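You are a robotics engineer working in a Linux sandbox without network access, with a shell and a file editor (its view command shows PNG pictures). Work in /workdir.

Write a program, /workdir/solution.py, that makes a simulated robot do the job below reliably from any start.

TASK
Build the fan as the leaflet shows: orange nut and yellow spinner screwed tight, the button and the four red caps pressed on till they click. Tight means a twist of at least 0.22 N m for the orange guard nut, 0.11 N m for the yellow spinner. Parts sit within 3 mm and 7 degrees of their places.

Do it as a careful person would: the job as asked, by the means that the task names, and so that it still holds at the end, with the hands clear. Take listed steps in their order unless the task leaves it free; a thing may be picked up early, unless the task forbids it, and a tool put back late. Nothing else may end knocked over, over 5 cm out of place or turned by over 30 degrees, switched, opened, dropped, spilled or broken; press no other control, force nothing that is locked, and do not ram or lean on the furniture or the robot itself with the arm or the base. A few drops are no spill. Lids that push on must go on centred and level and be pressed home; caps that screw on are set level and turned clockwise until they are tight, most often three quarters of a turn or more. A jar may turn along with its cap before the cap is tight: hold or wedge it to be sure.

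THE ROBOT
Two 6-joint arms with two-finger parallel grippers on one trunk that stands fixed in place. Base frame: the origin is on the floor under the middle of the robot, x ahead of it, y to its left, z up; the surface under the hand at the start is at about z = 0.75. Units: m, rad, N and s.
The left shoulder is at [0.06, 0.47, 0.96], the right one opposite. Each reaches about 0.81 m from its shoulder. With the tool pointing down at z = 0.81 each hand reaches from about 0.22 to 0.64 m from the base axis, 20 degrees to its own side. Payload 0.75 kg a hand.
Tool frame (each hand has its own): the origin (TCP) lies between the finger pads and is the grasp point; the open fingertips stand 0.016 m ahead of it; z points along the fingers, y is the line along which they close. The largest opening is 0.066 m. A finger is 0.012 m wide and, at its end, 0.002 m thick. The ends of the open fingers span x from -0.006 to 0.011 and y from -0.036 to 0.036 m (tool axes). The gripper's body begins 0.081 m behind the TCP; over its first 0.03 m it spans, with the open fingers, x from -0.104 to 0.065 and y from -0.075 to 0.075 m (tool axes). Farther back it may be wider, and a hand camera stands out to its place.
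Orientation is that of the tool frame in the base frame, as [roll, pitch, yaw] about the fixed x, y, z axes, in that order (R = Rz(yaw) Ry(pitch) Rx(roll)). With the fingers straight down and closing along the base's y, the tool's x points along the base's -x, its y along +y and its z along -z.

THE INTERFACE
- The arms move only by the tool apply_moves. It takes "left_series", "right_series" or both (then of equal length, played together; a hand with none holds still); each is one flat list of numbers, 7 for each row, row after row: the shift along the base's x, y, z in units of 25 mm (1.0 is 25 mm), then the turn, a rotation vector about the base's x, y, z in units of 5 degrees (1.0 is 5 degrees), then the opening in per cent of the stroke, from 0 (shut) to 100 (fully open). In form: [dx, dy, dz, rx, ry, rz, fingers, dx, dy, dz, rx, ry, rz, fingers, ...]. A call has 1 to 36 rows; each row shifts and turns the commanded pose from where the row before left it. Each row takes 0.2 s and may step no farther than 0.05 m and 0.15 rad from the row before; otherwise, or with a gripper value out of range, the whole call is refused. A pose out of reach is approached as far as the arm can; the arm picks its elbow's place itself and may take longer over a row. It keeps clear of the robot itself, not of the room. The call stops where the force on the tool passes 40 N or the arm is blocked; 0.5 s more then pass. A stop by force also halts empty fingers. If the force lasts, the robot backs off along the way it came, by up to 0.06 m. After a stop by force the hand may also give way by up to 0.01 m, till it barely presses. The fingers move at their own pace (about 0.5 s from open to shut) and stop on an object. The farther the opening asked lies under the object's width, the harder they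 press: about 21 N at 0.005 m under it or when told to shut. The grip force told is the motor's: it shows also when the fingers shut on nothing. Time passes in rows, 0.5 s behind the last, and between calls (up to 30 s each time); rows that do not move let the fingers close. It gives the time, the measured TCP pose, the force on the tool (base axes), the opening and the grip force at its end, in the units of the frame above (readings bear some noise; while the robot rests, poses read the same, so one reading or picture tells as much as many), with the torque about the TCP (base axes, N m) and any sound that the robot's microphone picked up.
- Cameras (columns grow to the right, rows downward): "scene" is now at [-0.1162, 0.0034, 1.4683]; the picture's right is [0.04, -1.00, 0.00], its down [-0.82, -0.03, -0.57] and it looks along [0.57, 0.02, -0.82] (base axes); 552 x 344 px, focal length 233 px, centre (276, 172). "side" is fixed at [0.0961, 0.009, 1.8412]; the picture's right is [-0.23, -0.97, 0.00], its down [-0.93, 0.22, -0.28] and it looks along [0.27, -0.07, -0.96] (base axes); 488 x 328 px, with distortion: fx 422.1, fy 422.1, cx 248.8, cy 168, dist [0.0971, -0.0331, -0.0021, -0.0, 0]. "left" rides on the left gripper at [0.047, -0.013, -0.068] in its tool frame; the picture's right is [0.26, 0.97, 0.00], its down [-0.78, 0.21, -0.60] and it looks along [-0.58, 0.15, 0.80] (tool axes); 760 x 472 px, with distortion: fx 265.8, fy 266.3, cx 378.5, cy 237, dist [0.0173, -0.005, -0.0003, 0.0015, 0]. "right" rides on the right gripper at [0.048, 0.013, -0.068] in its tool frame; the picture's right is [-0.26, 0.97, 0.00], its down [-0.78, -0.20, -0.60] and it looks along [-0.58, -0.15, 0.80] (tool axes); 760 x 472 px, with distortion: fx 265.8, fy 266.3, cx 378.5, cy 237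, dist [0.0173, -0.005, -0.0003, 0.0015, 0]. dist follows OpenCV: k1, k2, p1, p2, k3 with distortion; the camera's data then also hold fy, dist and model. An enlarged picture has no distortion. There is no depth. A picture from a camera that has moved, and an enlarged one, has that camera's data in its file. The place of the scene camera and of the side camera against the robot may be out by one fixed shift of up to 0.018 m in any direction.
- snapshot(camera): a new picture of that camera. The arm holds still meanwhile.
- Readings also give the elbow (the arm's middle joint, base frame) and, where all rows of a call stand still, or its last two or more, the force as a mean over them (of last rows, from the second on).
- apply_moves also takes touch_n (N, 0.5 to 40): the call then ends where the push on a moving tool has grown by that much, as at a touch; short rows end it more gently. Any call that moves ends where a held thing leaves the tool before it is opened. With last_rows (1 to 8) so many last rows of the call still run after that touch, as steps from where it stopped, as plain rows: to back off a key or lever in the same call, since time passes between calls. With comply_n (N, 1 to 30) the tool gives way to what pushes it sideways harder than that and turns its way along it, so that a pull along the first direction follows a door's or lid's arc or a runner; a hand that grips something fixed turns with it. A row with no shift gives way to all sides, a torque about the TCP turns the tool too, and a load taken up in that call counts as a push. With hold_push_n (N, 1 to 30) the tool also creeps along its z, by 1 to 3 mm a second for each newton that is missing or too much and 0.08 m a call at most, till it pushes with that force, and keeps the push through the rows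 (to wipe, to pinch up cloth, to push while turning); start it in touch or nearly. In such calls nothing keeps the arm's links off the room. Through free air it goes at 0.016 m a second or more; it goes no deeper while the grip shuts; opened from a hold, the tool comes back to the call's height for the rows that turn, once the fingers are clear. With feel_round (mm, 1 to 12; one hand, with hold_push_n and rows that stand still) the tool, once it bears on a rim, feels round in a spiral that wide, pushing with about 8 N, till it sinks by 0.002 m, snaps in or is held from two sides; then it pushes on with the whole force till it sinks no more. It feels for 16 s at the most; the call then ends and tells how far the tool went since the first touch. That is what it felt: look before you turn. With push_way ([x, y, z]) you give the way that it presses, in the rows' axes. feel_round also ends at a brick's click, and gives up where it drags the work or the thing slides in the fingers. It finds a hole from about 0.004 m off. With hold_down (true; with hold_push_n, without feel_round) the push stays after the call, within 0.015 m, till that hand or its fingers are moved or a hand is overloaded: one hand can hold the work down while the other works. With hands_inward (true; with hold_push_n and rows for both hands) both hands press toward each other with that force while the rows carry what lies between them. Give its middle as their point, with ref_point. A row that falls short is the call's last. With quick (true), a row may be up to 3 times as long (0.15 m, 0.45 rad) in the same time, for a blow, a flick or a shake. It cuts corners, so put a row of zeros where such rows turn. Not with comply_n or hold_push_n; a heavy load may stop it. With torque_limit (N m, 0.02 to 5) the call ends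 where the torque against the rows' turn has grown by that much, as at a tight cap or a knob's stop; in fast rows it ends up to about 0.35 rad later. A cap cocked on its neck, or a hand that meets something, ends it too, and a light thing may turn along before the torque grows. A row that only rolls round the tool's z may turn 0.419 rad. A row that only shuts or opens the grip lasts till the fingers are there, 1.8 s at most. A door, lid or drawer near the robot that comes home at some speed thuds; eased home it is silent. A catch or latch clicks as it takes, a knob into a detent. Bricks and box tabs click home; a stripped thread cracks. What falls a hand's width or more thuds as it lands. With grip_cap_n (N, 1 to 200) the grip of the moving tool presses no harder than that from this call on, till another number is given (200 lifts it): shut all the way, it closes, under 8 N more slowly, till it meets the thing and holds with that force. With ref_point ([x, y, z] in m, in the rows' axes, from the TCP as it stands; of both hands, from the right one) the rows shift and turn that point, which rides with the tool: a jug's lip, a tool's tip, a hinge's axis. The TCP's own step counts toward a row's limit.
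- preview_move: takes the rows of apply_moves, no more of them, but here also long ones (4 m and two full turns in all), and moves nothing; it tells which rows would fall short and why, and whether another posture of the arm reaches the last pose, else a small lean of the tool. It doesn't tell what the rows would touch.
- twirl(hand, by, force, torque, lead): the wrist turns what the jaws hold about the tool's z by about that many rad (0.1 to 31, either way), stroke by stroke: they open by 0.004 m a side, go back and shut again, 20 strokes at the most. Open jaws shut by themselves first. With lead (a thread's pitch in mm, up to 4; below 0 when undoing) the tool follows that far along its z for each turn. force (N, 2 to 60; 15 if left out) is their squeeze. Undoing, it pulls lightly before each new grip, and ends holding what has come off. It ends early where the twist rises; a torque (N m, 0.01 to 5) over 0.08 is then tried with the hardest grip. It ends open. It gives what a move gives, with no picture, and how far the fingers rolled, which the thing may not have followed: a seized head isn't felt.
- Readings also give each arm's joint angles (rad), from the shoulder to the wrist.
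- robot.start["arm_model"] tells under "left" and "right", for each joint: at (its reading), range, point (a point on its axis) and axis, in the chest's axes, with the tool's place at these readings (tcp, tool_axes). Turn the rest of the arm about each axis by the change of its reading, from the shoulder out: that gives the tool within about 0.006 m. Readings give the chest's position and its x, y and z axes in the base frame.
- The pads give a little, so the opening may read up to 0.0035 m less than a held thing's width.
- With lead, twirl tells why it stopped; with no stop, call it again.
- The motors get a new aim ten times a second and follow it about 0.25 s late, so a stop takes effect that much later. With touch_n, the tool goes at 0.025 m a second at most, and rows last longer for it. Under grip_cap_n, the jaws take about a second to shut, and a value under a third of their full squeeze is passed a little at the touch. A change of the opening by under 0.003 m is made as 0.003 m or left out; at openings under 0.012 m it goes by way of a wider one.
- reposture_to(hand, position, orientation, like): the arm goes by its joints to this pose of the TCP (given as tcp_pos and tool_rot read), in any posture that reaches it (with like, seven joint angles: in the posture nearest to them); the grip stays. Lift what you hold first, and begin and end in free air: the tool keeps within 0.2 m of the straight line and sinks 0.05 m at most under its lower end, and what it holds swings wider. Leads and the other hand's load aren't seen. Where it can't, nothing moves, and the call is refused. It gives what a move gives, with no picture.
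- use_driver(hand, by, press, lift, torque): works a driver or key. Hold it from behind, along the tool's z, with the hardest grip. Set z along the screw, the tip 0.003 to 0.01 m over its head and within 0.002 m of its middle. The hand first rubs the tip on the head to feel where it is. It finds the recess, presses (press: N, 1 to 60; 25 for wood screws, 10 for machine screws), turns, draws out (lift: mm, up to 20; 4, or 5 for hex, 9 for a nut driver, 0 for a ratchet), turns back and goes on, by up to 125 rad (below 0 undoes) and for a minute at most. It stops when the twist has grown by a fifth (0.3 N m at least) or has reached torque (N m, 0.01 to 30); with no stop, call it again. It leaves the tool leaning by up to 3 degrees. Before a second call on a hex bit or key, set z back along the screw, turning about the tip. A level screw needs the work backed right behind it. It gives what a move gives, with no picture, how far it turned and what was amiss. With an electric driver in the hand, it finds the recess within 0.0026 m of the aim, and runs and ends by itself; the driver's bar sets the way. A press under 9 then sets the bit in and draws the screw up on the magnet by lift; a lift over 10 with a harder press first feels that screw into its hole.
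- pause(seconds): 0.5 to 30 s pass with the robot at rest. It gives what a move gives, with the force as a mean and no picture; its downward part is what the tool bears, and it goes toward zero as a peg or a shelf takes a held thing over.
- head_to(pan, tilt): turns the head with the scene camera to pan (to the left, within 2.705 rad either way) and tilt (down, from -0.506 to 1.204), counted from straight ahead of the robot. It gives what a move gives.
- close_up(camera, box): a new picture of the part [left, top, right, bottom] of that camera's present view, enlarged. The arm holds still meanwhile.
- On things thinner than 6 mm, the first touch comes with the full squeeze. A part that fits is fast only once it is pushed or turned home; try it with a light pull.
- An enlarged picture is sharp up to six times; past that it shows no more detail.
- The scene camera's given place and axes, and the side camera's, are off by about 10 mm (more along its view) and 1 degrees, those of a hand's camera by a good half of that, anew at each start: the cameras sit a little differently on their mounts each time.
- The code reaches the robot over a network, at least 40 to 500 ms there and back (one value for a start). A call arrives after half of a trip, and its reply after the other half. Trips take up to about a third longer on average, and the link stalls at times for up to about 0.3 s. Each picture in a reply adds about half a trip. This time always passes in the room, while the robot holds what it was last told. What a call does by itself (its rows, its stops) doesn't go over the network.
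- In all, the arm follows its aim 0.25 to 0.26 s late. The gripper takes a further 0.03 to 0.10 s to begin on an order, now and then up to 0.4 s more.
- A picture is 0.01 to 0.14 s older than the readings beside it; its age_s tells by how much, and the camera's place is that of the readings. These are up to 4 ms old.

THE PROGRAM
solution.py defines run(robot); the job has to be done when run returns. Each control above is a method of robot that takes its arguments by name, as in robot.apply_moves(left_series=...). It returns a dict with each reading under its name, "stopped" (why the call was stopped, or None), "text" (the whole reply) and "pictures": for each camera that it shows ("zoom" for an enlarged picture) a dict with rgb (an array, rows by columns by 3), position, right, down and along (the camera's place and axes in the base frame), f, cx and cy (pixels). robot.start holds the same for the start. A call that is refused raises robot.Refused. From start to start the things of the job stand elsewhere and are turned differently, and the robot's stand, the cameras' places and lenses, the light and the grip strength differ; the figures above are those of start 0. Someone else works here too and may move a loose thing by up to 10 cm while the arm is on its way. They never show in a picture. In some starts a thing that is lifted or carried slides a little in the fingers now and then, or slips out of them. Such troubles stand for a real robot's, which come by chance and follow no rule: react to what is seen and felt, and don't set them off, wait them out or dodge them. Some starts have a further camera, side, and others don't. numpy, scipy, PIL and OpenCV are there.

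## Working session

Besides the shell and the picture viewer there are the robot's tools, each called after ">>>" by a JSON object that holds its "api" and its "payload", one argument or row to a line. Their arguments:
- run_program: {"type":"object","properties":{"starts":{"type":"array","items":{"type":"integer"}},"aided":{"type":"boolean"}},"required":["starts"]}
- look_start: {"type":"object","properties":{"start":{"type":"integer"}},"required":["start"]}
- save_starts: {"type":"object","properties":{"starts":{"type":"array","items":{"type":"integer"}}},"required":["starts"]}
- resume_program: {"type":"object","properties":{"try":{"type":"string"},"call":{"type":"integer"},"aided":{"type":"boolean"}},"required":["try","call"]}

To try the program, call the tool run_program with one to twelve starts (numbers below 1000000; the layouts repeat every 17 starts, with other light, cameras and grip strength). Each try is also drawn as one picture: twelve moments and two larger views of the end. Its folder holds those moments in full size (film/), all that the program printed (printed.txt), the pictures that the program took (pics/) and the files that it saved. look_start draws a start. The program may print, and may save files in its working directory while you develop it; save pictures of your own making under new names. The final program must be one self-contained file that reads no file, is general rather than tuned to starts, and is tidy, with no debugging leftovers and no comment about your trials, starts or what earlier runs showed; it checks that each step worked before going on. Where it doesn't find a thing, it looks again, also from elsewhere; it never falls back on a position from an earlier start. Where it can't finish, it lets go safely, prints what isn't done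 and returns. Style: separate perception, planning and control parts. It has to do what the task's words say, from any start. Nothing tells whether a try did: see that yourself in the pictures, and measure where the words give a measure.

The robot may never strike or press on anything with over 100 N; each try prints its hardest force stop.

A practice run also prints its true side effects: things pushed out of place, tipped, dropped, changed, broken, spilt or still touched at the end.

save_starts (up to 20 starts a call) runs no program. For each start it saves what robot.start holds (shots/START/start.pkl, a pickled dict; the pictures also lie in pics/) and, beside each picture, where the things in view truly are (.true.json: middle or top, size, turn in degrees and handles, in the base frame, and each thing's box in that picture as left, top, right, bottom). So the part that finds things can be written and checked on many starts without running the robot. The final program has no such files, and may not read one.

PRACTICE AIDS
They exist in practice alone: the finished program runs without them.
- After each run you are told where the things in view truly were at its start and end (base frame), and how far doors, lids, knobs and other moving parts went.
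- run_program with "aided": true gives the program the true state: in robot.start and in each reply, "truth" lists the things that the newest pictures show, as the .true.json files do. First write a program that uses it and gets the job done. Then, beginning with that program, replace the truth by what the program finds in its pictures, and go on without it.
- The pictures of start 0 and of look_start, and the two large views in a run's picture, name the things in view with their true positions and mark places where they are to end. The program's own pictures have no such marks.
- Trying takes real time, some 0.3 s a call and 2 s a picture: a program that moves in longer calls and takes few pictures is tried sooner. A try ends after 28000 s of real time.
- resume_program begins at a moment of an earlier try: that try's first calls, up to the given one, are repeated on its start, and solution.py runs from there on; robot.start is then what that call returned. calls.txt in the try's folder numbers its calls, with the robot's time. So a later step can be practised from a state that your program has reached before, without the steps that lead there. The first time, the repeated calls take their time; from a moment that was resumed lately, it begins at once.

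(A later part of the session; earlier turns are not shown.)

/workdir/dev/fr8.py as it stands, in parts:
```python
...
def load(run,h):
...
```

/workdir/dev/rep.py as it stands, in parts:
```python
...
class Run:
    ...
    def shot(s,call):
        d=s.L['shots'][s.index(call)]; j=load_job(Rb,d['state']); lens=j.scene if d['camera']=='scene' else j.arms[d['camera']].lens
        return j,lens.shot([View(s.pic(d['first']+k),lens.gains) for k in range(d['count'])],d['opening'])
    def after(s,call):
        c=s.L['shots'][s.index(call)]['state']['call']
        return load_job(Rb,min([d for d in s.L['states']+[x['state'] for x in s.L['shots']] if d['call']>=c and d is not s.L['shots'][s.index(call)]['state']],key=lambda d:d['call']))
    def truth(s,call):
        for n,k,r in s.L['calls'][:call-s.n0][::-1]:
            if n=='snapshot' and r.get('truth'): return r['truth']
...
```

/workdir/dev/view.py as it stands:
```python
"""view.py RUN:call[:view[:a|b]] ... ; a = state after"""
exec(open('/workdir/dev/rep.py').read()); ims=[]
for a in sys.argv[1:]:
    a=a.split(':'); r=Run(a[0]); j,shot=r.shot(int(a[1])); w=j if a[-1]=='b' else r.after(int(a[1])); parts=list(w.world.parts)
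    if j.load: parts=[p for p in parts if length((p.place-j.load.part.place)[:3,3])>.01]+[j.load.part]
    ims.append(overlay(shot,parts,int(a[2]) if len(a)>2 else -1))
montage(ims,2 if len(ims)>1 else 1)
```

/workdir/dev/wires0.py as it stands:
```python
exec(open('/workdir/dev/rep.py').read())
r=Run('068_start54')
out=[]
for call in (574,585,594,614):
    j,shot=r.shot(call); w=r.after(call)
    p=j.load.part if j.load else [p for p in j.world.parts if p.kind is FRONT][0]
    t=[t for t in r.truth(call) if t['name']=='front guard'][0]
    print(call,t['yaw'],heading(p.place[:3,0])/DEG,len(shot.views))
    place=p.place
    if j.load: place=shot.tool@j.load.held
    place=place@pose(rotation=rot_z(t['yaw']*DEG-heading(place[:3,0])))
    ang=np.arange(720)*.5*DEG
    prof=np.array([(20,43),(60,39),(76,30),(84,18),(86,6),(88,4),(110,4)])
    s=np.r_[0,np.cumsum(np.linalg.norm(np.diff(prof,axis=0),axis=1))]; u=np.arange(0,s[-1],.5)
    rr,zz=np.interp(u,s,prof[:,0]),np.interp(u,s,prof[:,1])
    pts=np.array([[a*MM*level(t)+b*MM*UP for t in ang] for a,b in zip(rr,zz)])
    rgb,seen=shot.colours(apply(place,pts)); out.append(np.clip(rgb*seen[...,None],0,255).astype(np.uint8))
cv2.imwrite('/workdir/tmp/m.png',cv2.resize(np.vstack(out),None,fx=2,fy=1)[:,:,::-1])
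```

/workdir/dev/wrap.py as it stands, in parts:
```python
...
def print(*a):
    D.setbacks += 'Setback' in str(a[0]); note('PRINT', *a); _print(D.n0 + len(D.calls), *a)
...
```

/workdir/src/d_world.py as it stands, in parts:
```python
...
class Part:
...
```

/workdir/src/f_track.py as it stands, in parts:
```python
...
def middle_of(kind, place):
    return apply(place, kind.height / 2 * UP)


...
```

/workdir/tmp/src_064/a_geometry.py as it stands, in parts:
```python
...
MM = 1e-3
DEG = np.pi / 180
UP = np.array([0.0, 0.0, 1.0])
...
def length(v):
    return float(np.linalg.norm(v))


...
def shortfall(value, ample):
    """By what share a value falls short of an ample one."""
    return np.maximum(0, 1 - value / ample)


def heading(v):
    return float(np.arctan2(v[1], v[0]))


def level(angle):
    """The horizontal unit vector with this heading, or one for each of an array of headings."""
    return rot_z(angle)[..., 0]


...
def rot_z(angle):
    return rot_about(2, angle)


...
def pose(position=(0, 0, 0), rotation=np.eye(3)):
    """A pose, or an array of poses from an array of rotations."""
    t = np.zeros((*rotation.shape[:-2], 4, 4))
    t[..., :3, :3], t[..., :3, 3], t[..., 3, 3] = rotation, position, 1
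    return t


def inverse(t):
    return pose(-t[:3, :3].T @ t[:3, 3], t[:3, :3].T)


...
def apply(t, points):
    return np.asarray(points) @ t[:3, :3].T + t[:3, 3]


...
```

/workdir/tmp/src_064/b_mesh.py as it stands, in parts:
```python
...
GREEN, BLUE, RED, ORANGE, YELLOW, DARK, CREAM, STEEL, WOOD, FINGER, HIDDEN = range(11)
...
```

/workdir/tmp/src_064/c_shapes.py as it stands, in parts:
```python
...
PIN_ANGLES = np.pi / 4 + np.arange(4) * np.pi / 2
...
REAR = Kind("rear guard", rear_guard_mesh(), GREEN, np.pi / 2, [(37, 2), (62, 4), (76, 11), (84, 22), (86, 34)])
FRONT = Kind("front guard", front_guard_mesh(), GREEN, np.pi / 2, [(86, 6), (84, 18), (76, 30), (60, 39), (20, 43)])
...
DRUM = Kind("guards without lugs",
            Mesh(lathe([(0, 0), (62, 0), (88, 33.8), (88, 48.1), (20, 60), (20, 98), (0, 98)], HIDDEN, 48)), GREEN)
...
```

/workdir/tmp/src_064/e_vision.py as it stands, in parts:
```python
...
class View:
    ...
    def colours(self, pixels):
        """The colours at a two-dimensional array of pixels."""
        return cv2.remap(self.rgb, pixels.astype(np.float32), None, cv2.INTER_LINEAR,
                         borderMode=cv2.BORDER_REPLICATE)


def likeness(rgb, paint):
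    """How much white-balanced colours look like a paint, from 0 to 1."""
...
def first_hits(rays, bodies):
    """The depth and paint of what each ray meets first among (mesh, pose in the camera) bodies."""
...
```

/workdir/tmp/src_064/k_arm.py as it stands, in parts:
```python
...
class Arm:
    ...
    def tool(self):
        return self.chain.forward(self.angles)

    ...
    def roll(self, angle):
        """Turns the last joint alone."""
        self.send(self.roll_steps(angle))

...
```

```bash
cd /workdir && cat > dev/wires1.py <<'E'
exec(open('/workdir/dev/rep.py').read())
WIRES=32
def ring_points(place, rings):
    angles = np.arange(720) * 0.5 * DEG
    return angles, apply(place, np.array([[(r * level(a) + z * UP) * MM for a in angles] for r, z in rings]))
def wire_turn(shot, place):
    angles, points = ring_points(place, [(r, 45 - r / 10) for r in range(32, 56, 4)])
    rgb, seen = shot.colours(points)
    light = np.log(rgb.min(-1) + 10)
    ridges = light - (np.roll(light, 11, 1) + np.roll(light, -11, 1)) / 2
    seen = seen & np.roll(seen, 14, 1) & np.roll(seen, -14, 1)
    z=-np.sum(np.clip(ridges,-.3,.3) * seen * np.exp(1j * WIRES * angles))
    return np.angle(z) / WIRES, abs(z)/max(1,seen.sum()), seen.mean()
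def lug_scores(shot, place, others):
    angles, points = ring_points(place, [(94, 3.9), (99, 3.9), (104, 3.9)])
    rgb, seen = shot.colours(points)
    rays = apply(inverse(shot.camera), points).reshape(-1, 3)
    bodies = shot.bodies([Part(DRUM, place@pose(-42.1*MM*UP)), *others])
    dep=first_hits(rays / rays[:, 2:], bodies)[0]
    seen &= (dep>rays[:,2]).reshape(seen.shape)
    g=(np.minimum(3 * likeness(rgb, GREEN) - 1, 1) * seen).sum(0)
    turns=np.arange(-4,4)*2*np.pi/WIRES
    off_lug = np.abs((angles - turns[:, None]) % (np.pi / 2) - PIN_ANGLES[0])
    return turns, shortfall(off_lug, 7 * DEG) @ g
rng=np.random.default_rng(0)
for name in sys.argv[1:]:
    r=Run(name)
    for d in r.L['shots']:
        call=d['state']['call']; st=d['stack']; s=d['state']
        if not s['world']: continue
        held=s['load'] and s['load']['kind']=='front guard'
        fitted=[i for i,p in s['world']['fitted']]
        on=5 in fitted
        if d['camera']=='scene' and 'survey' not in st: continue
        if not (held or d['camera']=='scene' or (on and 'error_on_seat' in st and max(fitted)==5) or ('grasp' in st and 4 in fitted and not on)): continue
        t=[t for t in r.truth(call) or [] if t['name']=='front guard']
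        if not t: continue
        t=t[0]; j,shot=r.shot(call)
        try: w=r.after(call)
        except ValueError: continue
        if held and w.load: place=shot.tool@w.load.held; mode='held'
        elif held: place=shot.tool@j.load.held; mode='held'
        else:
            ps=[p for p in w.world.parts if p.kind is FRONT] or [p for p in j.world.parts if p.kind is FRONT]
            if not ps: continue
            place=ps[0].place; mode='seat' if place[2,3]>.85 else 'board'
        if length(middle_of(FRONT,place)-t['centre'])>.008: continue
        wrap=lambda a:(a+45)%90-45
        old=wrap(heading(place[:3,0])/DEG-t['yaw'])
        place=place@pose(rotation=rot_z(-old*DEG))
        a,amp,sh=wire_turn(shot,place)
        place=place@pose(rotation=rot_z(a))
        turns,sc=lug_scores(shot,place,[p for p in j.world.parts if p.kind not in (FRONT,REAR)])
        print(name,call,d['camera'],mode,'old %.1f wire %.1f amp %.3f seen %.2f'%(old,a/DEG,amp,sh),np.round(sc).astype(int),'' if np.argmax(sc)==4 else 'BAD')
E
python dev/wires1.py 068_start47 068_start54 065_start30 068_start48 068_start49 068_start50
```

```text
068_start47 63 scene board old 1.1 wire 1.2 amp 0.039 seen 1.00 [-168 -168 -168 -161  133 -159 -168 -168] 
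068_start47 71 scene board old 1.1 wire 1.0 amp 0.037 seen 1.00 [-168 -168 -168 -162  130 -158 -168 -168] 
068_start47 627 right board old 1.1 wire 1.0 amp 0.086 seen 0.98 [-126 -126 -126  -94   32  -38  -84 -122] 
068_start47 639 right held old 0.4 wire 0.6 amp 0.104 seen 0.64 [-126 -126 -126  -56   -1   -5  -64  -86] 
068_start47 641 right held old -0.7 wire 0.6 amp 0.096 seen 0.63 [-126 -126 -126  -55    0   -5  -64  -86] 
068_start47 648 right held old -1.8 wire 0.2 amp 0.099 seen 0.63 [-126 -126 -126  -55    0   -5  -64  -86] 
068_start47 669 right held old -3.9 wire 0.6 amp 0.091 seen 0.63 [-126 -126 -118  -47    0   -2  -69 -111] 
068_start47 687 right held old -3.7 wire 0.7 amp 0.082 seen 0.63 [-125 -126 -119  -40    0   -5  -71 -111] 
068_start47 704 right held old -5.4 wire 1.0 amp 0.067 seen 0.63 [-126 -126 -111  -24    0    0  -59 -104] BAD
068_start47 718 right seat old -6.2 wire 0.8 amp 0.112 seen 0.98 [-126 -126 -113   38   38  -67  -97 -126] 
068_start47 720 right seat old -6.2 wire 0.8 amp 0.131 seen 1.00 [-157 -126  -92   30   52 -164 -168 -168] 
068_start47 725 scene seat old -6.2 wire 1.1 amp 0.132 seen 1.00 [-149 -142 -141  104  108 -163 -160 -149] 
068_start47 727 right seat old -6.2 wire 0.9 amp 0.114 seen 1.00 [-126 -126 -120   32   21  -83  -91 -126] BAD
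068_start47 741 right held old -3.7 wire 0.7 amp 0.093 seen 0.65 [-126 -126 -112  -16    0  -33  -84 -111] 
068_start47 743 right held old -4.6 wire -0.0 amp 0.092 seen 0.65 [-126 -126 -111  -16    0  -33  -84 -111] 
068_start47 752 right held old -3.9 wire 0.5 amp 0.095 seen 0.65 [-126 -126 -113  -16    0  -33  -84 -111] 
068_start47 762 right seat old 0.1 wire 0.1 amp 0.132 seen 1.00 [-126 -126 -126  -81   69  -89  -84 -122] 
068_start54 63 scene board old -0.6 wire -0.4 amp 0.075 seen 1.00 [-168 -168 -168 -161   99 -161 -168 -168] 
068_start54 574 right board old -0.6 wire -0.6 amp 0.158 seen 1.00 [-126 -126 -126  -92   24  -23  -90 -126] 
068_start54 585 right held old -6.2 wire -0.7 amp 0.091 seen 0.67 [-126 -126 -106  -31    0  -16  -75 -126] 
068_start54 587 right held old -6.3 wire 0.1 amp 0.093 seen 0.67 [-126 -126 -106  -32    0  -15  -75 -126] 
068_start54 594 right held old -6.6 wire -0.1 amp 0.092 seen 0.67 [-126 -125 -106  -32    0  -15  -75 -126] 
068_start54 605 right seat old -8.0 wire -0.7 amp 0.125 seen 1.00 [-126 -126 -118    7   47  -67 -113 -126] 
068_start54 607 right seat old -8.0 wire -0.9 amp 0.130 seen 1.00 [-126 -124  -69   24   80 -164 -168 -164] 
068_start54 612 scene seat old -8.0 wire -0.3 amp 0.042 seen 1.00 [-111 -112  -86   47  123 -102 -108 -112] 
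068_start54 614 right seat old -8.0 wire -0.7 amp 0.129 seen 0.99 [ -86  -15  -64    5   86 -114 -123 -125] 
068_start54 625 right held old -7.1 wire -0.0 amp 0.091 seen 0.68 [ -46    0  -12  -64   38 -122 -126 -119] 
068_start54 627 right held old -7.8 wire -0.5 amp 0.084 seen 0.68 [ -44    0  -12  -66   39 -123 -126 -117] 
068_start54 636 right held old -7.1 wire 0.1 amp 0.095 seen 0.68 [ -44    0  -12  -66   38 -123 -126 -117] 
068_start54 647 right seat old -10.4 wire 0.3 amp 0.148 seen 1.00 [ -80  -72  -74   54   83 -122 -126 -117] 
068_start54 649 right seat old -10.4 wire 0.4 amp 0.127 seen 1.00 [-168 -138 -126   30   49 -103 -165 -168] 
068_start54 654 scene seat old -10.4 wire 0.5 amp 0.058 seen 1.00 [-116 -126 -122   61  137 -107 -127 -135] 
068_start54 656 right seat old -10.4 wire 0.4 amp 0.131 seen 1.00 [-126 -126  -98  -14   14  -91 -126 -126] 
068_start54 666 right held old -8.2 wire 0.1 amp 0.092 seen 0.68 [-126 -126  -94   -3    0  -37  -97 -126] 
068_start54 668 right held old -9.2 wire -0.8 amp 0.084 seen 0.68 [-126 -126  -94   -3    0  -37  -97 -126] 
068_start54 675 right held old -9.2 wire -0.7 amp 0.091 seen 0.68 [-126 -126  -94   -3    0  -36  -96 -126] 
068_start54 687 right seat old -7.1 wire -0.2 amp 0.139 seen 1.00 [-126 -126 -114   25   39  -79 -113 -126] 
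068_start54 689 right seat old -7.1 wire -0.2 amp 0.130 seen 1.00 [-127 -126  -85   38   78 -165 -168 -166] 
068_start54 694 scene seat old -7.1 wire 0.2 amp 0.067 seen 1.00 [-140 -140 -135   77  117 -140 -140 -140] 
068_start54 696 right seat old -7.1 wire -0.1 amp 0.137 seen 1.00 [-126 -126 -125   76   58  -18  -55 -109] BAD
068_start54 708 right held old -0.3 wire -0.4 amp 0.090 seen 0.67 [-120 -126 -126 -118    7    0   -9  -60] 
068_start54 710 right held old 0.1 wire -0.1 amp 0.087 seen 0.67 [-120 -126 -126 -118    4    0   -9  -60] 
068_start54 719 right held old 0.0 wire -0.2 amp 0.092 seen 0.67 [-120 -126 -126 -118    6    0   -9  -60] 
068_start54 729 right seat old -0.1 wire 0.1 amp 0.124 seen 1.00 [-126 -126 -126 -120   60  -62  -77  -92] 
065_start30 63 scene board old 1.0 wire 1.0 amp 0.080 seen 1.00 [-168 -168 -168 -161  129 -161 -168 -168] 
065_start30 702 right board old 1.0 wire 1.0 amp 0.110 seen 1.00 [-118 -126 -126 -121   83 -155  -89 -113] 
065_start30 725 right board old 1.0 wire 0.9 amp 0.106 seen 1.00 [-126 -126 -126 -115   35  -48 -110 -126] 
065_start30 735 right held old -2.7 wire -0.1 amp 0.086 seen 0.70 [-126 -126 -126  -53    0  -26  -64 -126] 
065_start30 737 right held old -2.4 wire -0.0 amp 0.086 seen 0.70 [-126 -126 -126  -56    0  -25  -59 -126] 
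065_start30 745 right held old -2.4 wire 0.2 amp 0.082 seen 0.70 [-126 -126 -126  -53    0  -26  -64 -126] 
065_start30 759 right seat old -7.0 wire 0.4 amp 0.121 seen 1.00 [-105 -116 -126  -55   39  -80 -119 -111] 
065_start30 761 right seat old -7.0 wire 0.4 amp 0.116 seen 1.00 [-107 -115  -85   12   77 -164 -168 -141] 
065_start30 766 scene seat old -7.0 wire 0.4 amp 0.055 seen 1.00 [-112 -112 -100  -30  117  -90 -112 -112] 
065_start30 768 right seat old -7.0 wire 0.2 amp 0.116 seen 0.97 [-126 -126 -126  -88   82  -25  -81  -99] 
065_start30 779 right held old -6.8 wire 0.1 amp 0.098 seen 0.70 [-107 -126 -115 -125   24   -2  -40  -69] 
065_start30 781 right held old -6.9 wire 0.1 amp 0.109 seen 0.70 [-108 -126 -126 -125   19   -2  -40  -69] 
065_start30 796 right board old 0.2 wire 0.2 amp 0.148 seen 1.00 [-126 -126 -126 -119   21  -49 -110 -126] 
065_start30 806 right held old 0.8 wire 0.6 amp 0.098 seen 0.71 [-126 -126 -126  -77    0  -10  -50 -124] 
065_start30 809 right held old 0.7 wire 0.5 amp 0.089 seen 0.71 [-126 -126 -126  -77    0  -10  -49 -124] 
065_start30 818 right held old 0.5 wire 0.3 amp 0.083 seen 0.71 [-126 -126 -126  -77    0  -10  -49 -124] 
065_start30 828 right seat old 0.2 wire 0.2 amp 0.118 seen 1.00 [-126 -126 -126 -100   47  -76 -104 -126] 
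068_start48 63 scene board old 0.8 wire 0.9 amp 0.047 seen 1.00 [-168 -168 -167 -156  110 -157 -168 -168] 
068_start48 565 right board old 0.8 wire 1.1 amp 0.034 seen 1.00 [-126 -126 -106  -83   -1  -76 -117 -126] 
068_start48 575 right held old 1.6 wire -4.6 amp 0.005 seen 0.66 [-84 -84 -64 -47 -21 -11 -17 -71] BAD
068_start48 577 right held old 1.8 wire -2.1 amp 0.006 seen 0.66 [-84 -84 -50 -51   2  -2 -33 -79] 
068_start48 586 right held old 2.3 wire -4.5 amp 0.008 seen 0.66 [-84 -84 -63 -47 -13  -3 -17 -69] BAD
068_start48 600 right seat old 0.1 wire -0.1 amp 0.014 seen 0.98 [-125 -124  -85  -81    6  -83 -102 -125] 
068_start49 63 scene board old -0.3 wire -0.3 amp 0.078 seen 1.00 [-168 -168 -168 -161  101 -160 -168 -168] 
068_start49 544 right board old -0.3 wire -0.4 amp 0.127 seen 0.99 [-126  -82  -44  -98   70 -123 -126 -126] 
068_start49 562 scene board old 0.6 wire 0.8 amp 0.032 seen 1.00 [-135 -140 -115 -146  103 -161 -124  -89] 
068_start49 564 right board old 0.6 wire 0.6 amp 0.137 seen 1.00 [ -95 -126 -126 -124   77 -124 -106  -42] 
068_start49 574 right held old 0.3 wire 0.1 amp 0.097 seen 0.70 [ -42  -81 -126 -125   25 -123  -60  -19] 
068_start49 576 right held old -0.4 wire -0.7 amp 0.075 seen 0.70 [ -42  -76 -125 -124   28 -123  -60  -18] 
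068_start49 584 right held old 0.5 wire 0.3 amp 0.094 seen 0.70 [ -42  -81 -126 -124   31 -123  -60  -19] 
068_start49 596 right seat old 0.5 wire 0.5 amp 0.123 seen 1.00 [ -84 -100 -126 -121  107 -122 -124 -125] 
068_start50 63 scene board old -0.5 wire -0.3 amp 0.021 seen 1.00 [-168 -168 -168 -160  110 -162 -168 -168] 
068_start50 623 right board old -0.5 wire -0.5 amp 0.140 seen 0.97 [-126 -123  -80   -6   35 -100 -126 -126] 
068_start50 635 right held old -0.3 wire -0.4 amp 0.112 seen 0.66 [-126 -120  -23    0   16  -80  -94 -126] 
068_start50 637 right held old -0.1 wire -0.2 amp 0.097 seen 0.66 [-126 -120  -23    0   20  -81  -95 -126] 
068_start50 648 right held old -0.3 wire -0.6 amp 0.110 seen 0.66 [-126 -120  -26    0   19  -79  -91 -126] 
068_start50 660 right seat old -0.3 wire -0.3 amp 0.141 seen 1.00 [-126 -125  -68  -73   67  -84 -126 -126] 
```

```bash
cd /workdir && sed -i "s/^r=Run('068_start54')/r=Run(sys.argv[1])/; s/for call in (574,585,594,614)/for call in map(int,sys.argv[2:])/" dev/wires0.py && python dev/wires0.py 068_start48 565 575 586 600 && cp tmp/m.png tmp/m2.png && python dev/view.py 068_start48:565 068_start48:575
```

```text
565 -152.0 28.752073558527286 1
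575 -152.0 29.039605411121396 1
586 -45.0 137.32069252946658 1
600 -43.0 138.39177849901085 1
```

View /workdir/tmp/m2.png

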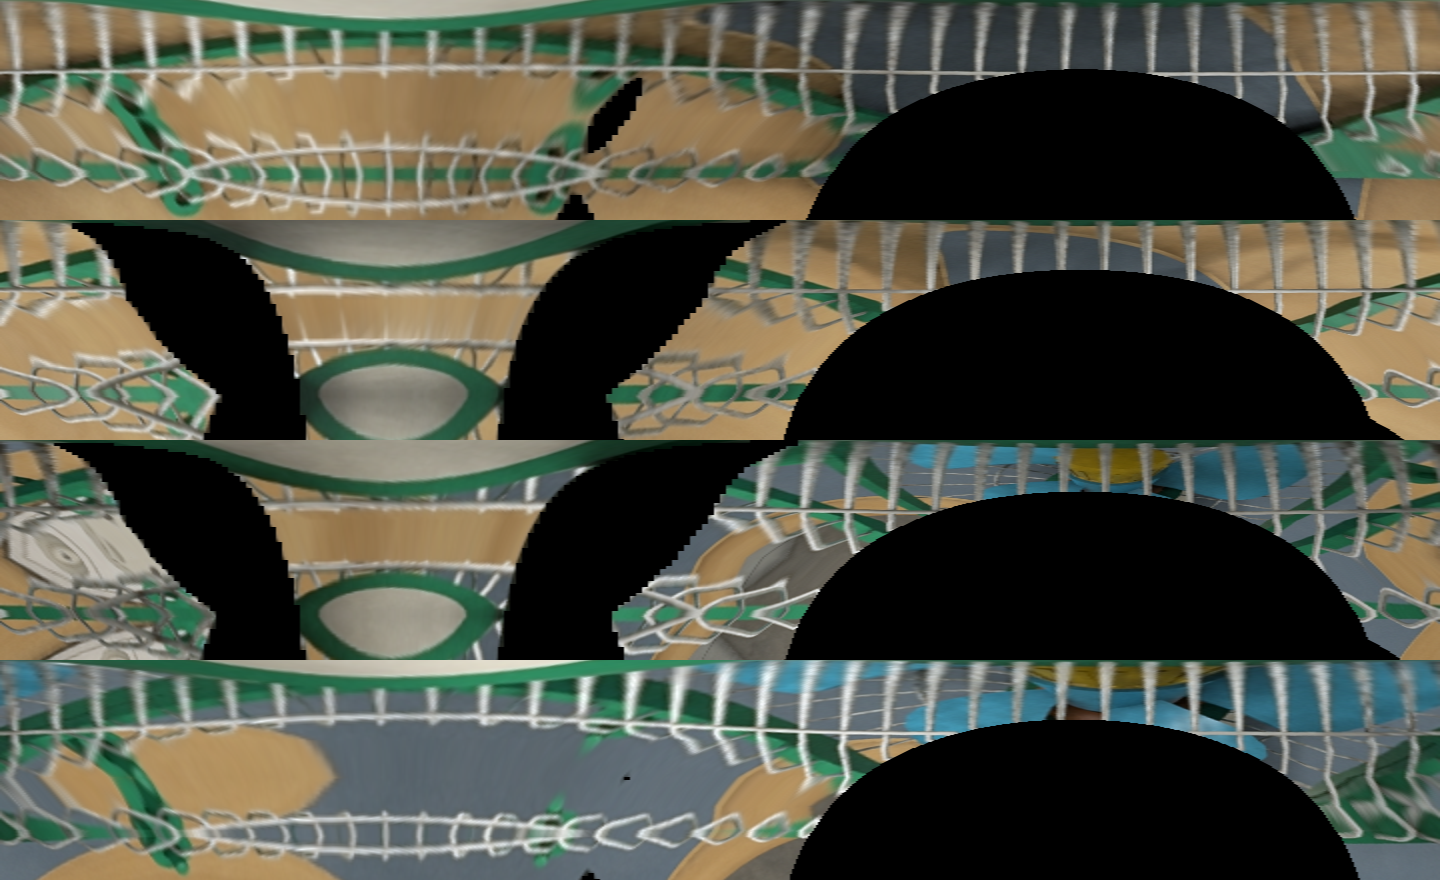

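View /workdir/tmp/m.png

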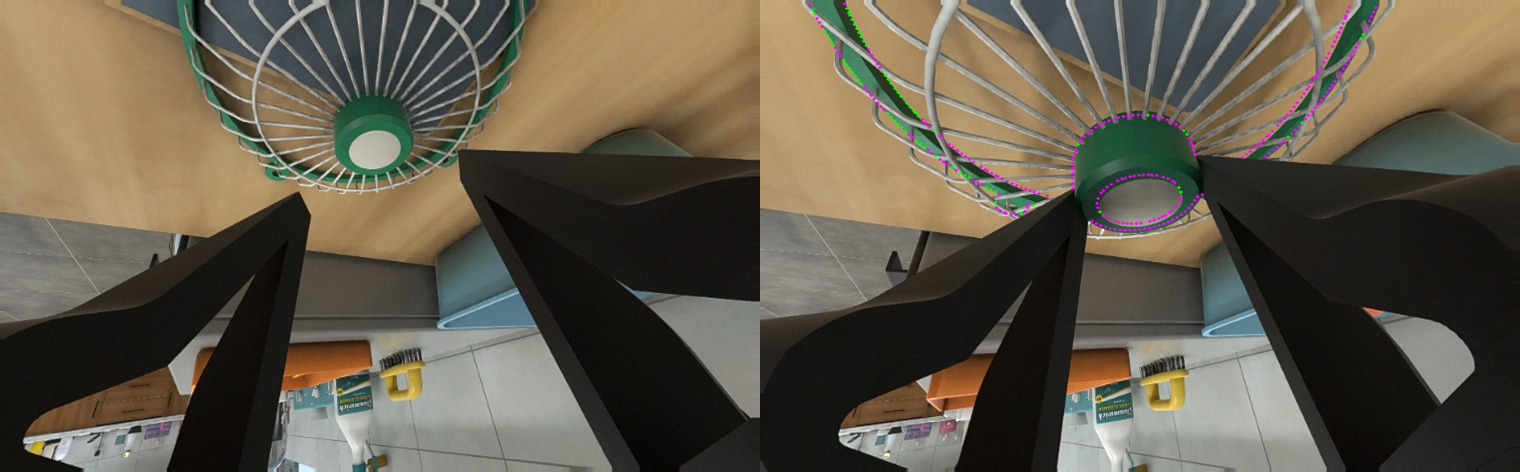

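```bash
cd /workdir && cat > dev/wires2.py <<'E'
exec(open('/workdir/dev/rep.py').read())
angles = np.arange(720) * 0.5 * DEG
for name,calls in (('068_start48',(565,575,586,600)),('068_start54',(574,585,614)),('068_start50',(623,635))):
  r=Run(name)
  for call in calls:
    j,shot=r.shot(call); w=r.after(call)
    place=shot.tool@(w.load or j.load).held if j.load else [p for p in w.world.parts+j.world.parts if p.kind is FRONT][0].place
    res=[]
    for rad in (26,32,38,44,50,56):
        zs=np.arange(34,54,.5)
        pts=apply(place,np.array([[(rad*level(a)+z*UP)*MM for a in angles] for z in zs]))
        rgb,seen=shot.colours(pts); light=np.log(rgb.min(-1)+10)
        ridges = light - (np.roll(light, 11, 1) + np.roll(light, -11, 1)) / 2
        seen = seen & np.roll(seen, 14, 1) & np.roll(seen, -14, 1)
        z=-np.sum(np.clip(ridges,-.3,.3) * seen * np.exp(32j * angles),1)/np.maximum(seen.sum(1),1)
        k=np.argmax(abs(z)); res.append('%d: z %.1f amp %.2f ph %.1f'%(rad,zs[k],abs(z[k]),np.angle(z[k])/32/DEG))
    print(name,call,' | '.join(res))
E
python dev/wires2.py
```

```text
068_start48 565 26: z 40.0 amp 0.12 ph 0.6 | 32: z 39.5 amp 0.13 ph 0.4 | 38: z 39.0 amp 0.17 ph 0.2 | 44: z 38.0 amp 0.16 ph 0.3 | 50: z 37.0 amp 0.14 ph 0.2 | 56: z 42.0 amp 0.07 ph -5.2
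068_start48 575 26: z 40.0 amp 0.08 ph -0.6 | 32: z 39.5 amp 0.11 ph -1.2 | 38: z 38.5 amp 0.11 ph -0.8 | 44: z 38.0 amp 0.11 ph -0.8 | 50: z 37.5 amp 0.11 ph -0.8 | 56: z 41.5 amp 0.06 ph 3.1
068_start48 586 26: z 40.0 amp 0.10 ph -2.2 | 32: z 39.0 amp 0.10 ph -1.9 | 38: z 38.5 amp 0.12 ph -1.4 | 44: z 38.0 amp 0.12 ph -1.6 | 50: z 37.0 amp 0.12 ph -1.9 | 56: z 36.0 amp 0.06 ph -2.4
068_start48 600 26: z 40.0 amp 0.11 ph 0.2 | 32: z 39.5 amp 0.14 ph -0.1 | 38: z 38.5 amp 0.16 ph -0.0 | 44: z 38.0 amp 0.17 ph -0.1 | 50: z 37.0 amp 0.15 ph -0.1 | 56: z 41.5 amp 0.09 ph 5.3
068_start54 574 26: z 41.5 amp 0.14 ph 0.0 | 32: z 40.5 amp 0.18 ph 0.0 | 38: z 40.0 amp 0.18 ph 0.0 | 44: z 39.0 amp 0.17 ph 0.0 | 50: z 38.5 amp 0.16 ph 0.0 | 56: z 50.5 amp 0.09 ph 5.4
068_start54 585 26: z 39.5 amp 0.10 ph 5.2 | 32: z 39.5 amp 0.13 ph 5.5 | 38: z 38.5 amp 0.16 ph 5.5 | 44: z 38.0 amp 0.16 ph 5.5 | 50: z 37.0 amp 0.14 ph 5.6 | 56: z 45.5 amp 0.09 ph 0.2
068_start54 614 26: z 40.0 amp 0.14 ph -4.1 | 32: z 39.5 amp 0.18 ph -3.9 | 38: z 38.5 amp 0.18 ph -3.9 | 44: z 38.0 amp 0.17 ph -3.8 | 50: z 37.5 amp 0.16 ph -4.1 | 56: z 34.0 amp 0.09 ph -3.7
068_start50 623 26: z 39.5 amp 0.18 ph -0.1 | 32: z 38.5 amp 0.18 ph 0.0 | 38: z 37.5 amp 0.17 ph -0.0 | 44: z 36.5 amp 0.16 ph 0.0 | 50: z 35.5 amp 0.15 ph 0.1 | 56: z 34.0 amp 0.10 ph 0.4
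068_start50 635 26: z 39.5 amp 0.11 ph 0.4 | 32: z 40.0 amp 0.15 ph -0.1 | 38: z 38.5 amp 0.15 ph 0.1 | 44: z 37.5 amp 0.14 ph 0.0 | 50: z 37.0 amp 0.14 ph 0.1 | 56: z 34.0 amp 0.10 ph 0.2
```

```bash
cd /workdir && rm -rf tmp/src_068 && cp -r src tmp/src_068 && grep -n "def circle" -A4 src/*.py && grep -n "measure_with\|measure(" src/*.py | grep -v "def " | cut -c1-150 && cat dev/sub.py dev/off.py | head -60 && sed -n 1,142p src/a_geometry.py
```

```text
src/b_mesh.py:42:def circle(radius, sides):
src/b_mesh.py-43-    angles = np.arange(sides) * 2 * np.pi / sides
src/b_mesh.py-44-    return radius * np.stack([np.cos(angles), np.sin(angles)], -1)
src/b_mesh.py-45-
src/b_mesh.py-46-
src/f_search.py:123:    return measure_with(shot, kind, guess, others, spread(shift, turn, axes), reach)
src/f_track.py:59:        fit = measure(shot, kind, guess, others, np.array([5, 5, 1]) * MM, turn, 5 * MM)
src/f_track.py:92:    return measure(shot, kind, place, others, shift, turn, 7 * MM)
src/f_track.py:106:        fits.append(measure(shot, kind, part.place, others, 4 * MM, 5 * DEG, 6 * MM))
src/f_track.py:124:    fit = measure(shot, part.kind, part.place, world.without(part).parts, 1.5 * MM, 1 * DEG, 4 * MM)
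src/f_track.py:204:    fit = measure(shot, shape, guess, others, shift, turn, reach)
src/f_track.py:210:        fit = max(fit, measure(shot, shape, turned, others, shift, turn, reach), key=lambda fit: fit.share)
src/f_track.py:231:        fit = measure(shot, step.kind, guess, world.parts, scale * shift, scale * turn, scale * 4 * MM)
src/f_track.py:256:        fit = measure(shot, kind, shot.tool @ guess, others, scale * shift, scale * turn, scale * 4 * MM, shot.tool[:3, :3])
src/f_unseated.py:58:            fits.append(measure_with(shot, kind, place, world.parts, cover, reach))
src/g_calibration.py:80:    fit = measure(shot, part.kind, guess, others, 20 * MM, 5 * DEG, min(within, 10 * MM))
def sub(f,*pairs):
    f='/workdir/'+(f if '.' in f else 'src/'+f+'.py'); s=open(f).read()
    for a,b in pairs:
        if isinstance(a,tuple):
            i=s.index(a[0]); j=s.index(a[1],i) if a[1] else len(s); s=s[:i]+b+s[j:]
        else:
            assert a in s,(f,a); s=s.replace(a,b)
    open(f,'w').write(s)
import re,sys,pickle,glob,json,os,time
for f in sorted(glob.glob('/workdir/src/[a-z]_*.py')):
    exec(compile(open(f).read(),f,'exec'))
np.set_printoptions(precision=3,suppress=True,linewidth=200)
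def draw(view,items,scale=1):
    im=np.clip(view.rgb,0,255).astype(np.uint8)[:,:,::-1].copy()
    im=cv2.resize(im,None,fx=scale,fy=scale,interpolation=cv2.INTER_CUBIC)
    for px,col in items:
        for p in px:
            if np.abs(p).max()<5000: cv2.circle(im,tuple(np.round(((p+.5)*scale-.5)*16).astype(int).tolist()),14,col,-1,cv2.LINE_AA,4)
    return im
def montage(ims,cols,out='/workdir/tmp/m.png',scale=1):
    ims=[cv2.resize(i,None,fx=scale,fy=scale,interpolation=cv2.INTER_AREA) for i in ims]
    H=max(i.shape[0] for i in ims); W=max(i.shape[1] for i in ims); rows=(len(ims)+cols-1)//cols
    M=np.zeros((rows*H,cols*W,3),np.uint8)
    for k,i in enumerate(ims): M[k//cols*H:k//cols*H+i.shape[0],k%cols*W:k%cols*W+i.shape[1]]=i
    cv2.imwrite(out,M)
def load_views(run,gains):
    st,log=pickle.load(open(run+'/log.pkl','rb')); out=[]; last=st; 
    for n,k,r in log:
        if n=='snapshot': out.append(dict(cam=k['camera'],read=last,views=[View(r['pictures'][k['camera']],gains[k['camera']])]))
        elif n=='close_up' and out: out[-1]['views'].append(View(r['pictures']['zoom'],gains[k['camera']]))
        else: last=r
    return st,out
def mat_gains(st,B):
    G={}
    for c in ('left','right','scene'):
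        v=View(st['pictures'][c]); g=np.mgrid[-.13:.13:30j,-.37:.37:70j].reshape(2,-1).T
        px=v.project(apply(inverse(v.told),np.c_[g+B[:2],np.full(len(g),.757)])); px=px[v.inside(px)]
        col=v.colours(px[None])[0]; col=col[col.mean(1)>55]; G[c]=MAT_COLOUR/np.median(col,0)
    return G

def truth(k):
    T={}
    for f in sorted(glob.glob(f'/workdir/shots/{k}/pics/*.true.json')):
        D={}
        for t in json.load(open(f))['things']: D.setdefault(t['name'],[]).append(t)
        for n in D:
            if len(D[n])>len(T.get(n,[])): T[n]=D[n]
    return T
def shaft(t):
    a=(t['yaw']-90)*DEG; return np.array(t['centre'])-level(a)*0.0293,a
"""Builds the desk fan as its leaflet shows.

The file has four parts: geometry and part shapes, perception, planning and control.
Lengths are in metres and angles in radians; a pose is a 4 x 4 matrix.
"""
import contextlib
import functools
import itertools
from dataclasses import dataclass, field, replace

import cv2
import numpy as np
from scipy import fft, ndimage
from scipy.spatial import cKDTree
from scipy.spatial.transform import Rotation

# ======================================================================================
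# Geometry
# ======================================================================================

MM = 1e-3
DEG = np.pi / 180
UP = np.array([0.0, 0.0, 1.0])


def unit(v):
    v = np.asarray(v, float)
    return v / np.maximum(np.linalg.norm(v, axis=-1, keepdims=True), 1e-12)


def length(v):
    return float(np.linalg.norm(v))


def wrap(angle, period=2 * np.pi):
    return (angle + period / 2) % period - period / 2


def shortfall(value, ample):
    """By what share a value falls short of an ample one."""
    return np.maximum(0, 1 - value / ample)


def heading(v):
    return float(np.arctan2(v[1], v[0]))


def level(angle):
    """The horizontal unit vector with this heading, or one for each of an array of headings."""
    return rot_z(angle)[..., 0]


def rot(vector):
    return cv2.Rodrigues(np.asarray(vector, float))[0]


def rotvec(matrix):
    return Rotation.from_matrix(matrix[:3, :3]).as_rotvec()


def rot_about(axis, angle):
    """The rotation about the x, y or z axis (0, 1 or 2) by an angle, or by each of an array of angles."""
    matrix, i, j = np.zeros((*np.shape(angle), 3, 3)), (axis + 1) % 3, (axis + 2) % 3
    matrix[..., axis, axis], matrix[..., i, i], matrix[..., j, i] = 1, np.cos(angle), np.sin(angle)
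    matrix[..., j, j], matrix[..., i, j] = matrix[..., i, i], -matrix[..., j, i]
    return matrix


def rot_y(angle):
    return rot_about(1, angle)


def rot_z(angle):
    return rot_about(2, angle)


def rot_between(a, b):
    """The smallest rotation that takes the direction a to the direction b."""
    axis = np.cross(a, b)
    if length(axis) < 1e-9:
        axis = np.cross(a, [0.6, 0.8, 0])
    return rot(unit(axis) * angle_between(a, b))


def angle_between(a, b):
    return float(np.arctan2(length(np.cross(a, b)), np.dot(a, b)))


def pose(position=(0, 0, 0), rotation=np.eye(3)):
    """A pose, or an array of poses from an array of rotations."""
    t = np.zeros((*rotation.shape[:-2], 4, 4))
    t[..., :3, :3], t[..., :3, 3], t[..., 3, 3] = rotation, position, 1
    return t


def inverse(t):
    return pose(-t[:3, :3].T @ t[:3, 3], t[:3, :3].T)


def squared(t):
    """The pose with the rounding errors taken out of its rotation."""
    return pose(t[:3, 3], rot(rotvec(t)))


def apply(t, points):
    return np.asarray(points) @ t[:3, :3].T + t[:3, 3]


def nudged(t, step):
    """The pose shifted by step[:3] and turned about its own origin by step[3:], in the outer frame."""
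    return pose(t[:3, 3] + step[:3], rot(step[3:]) @ t[:3, :3])


def shifted(t, shift):
    return pose(shift) @ t


def lifted(t, height):
    return shifted(t, height * UP)


def backed(t, distance):
    """The pose drawn back along its own z."""
    return t @ pose(-distance * UP)


def turns_about_z(angles):
    return pose(rotation=rot_z(angles))


def difference(a, b):
    """The step that nudges the pose b to the pose a."""
    return np.r_[a[:3, 3] - b[:3, 3], rotvec(a[:3, :3] @ b[:3, :3].T)]


def tilt_of(t):
    return angle_between(t[:3, 2], UP)


def righted(t):
    """The pose with its z turned straight up."""
    return pose(t[:3, 3], rot_between(t[:3, 2], UP) @ t[:3, :3])
```

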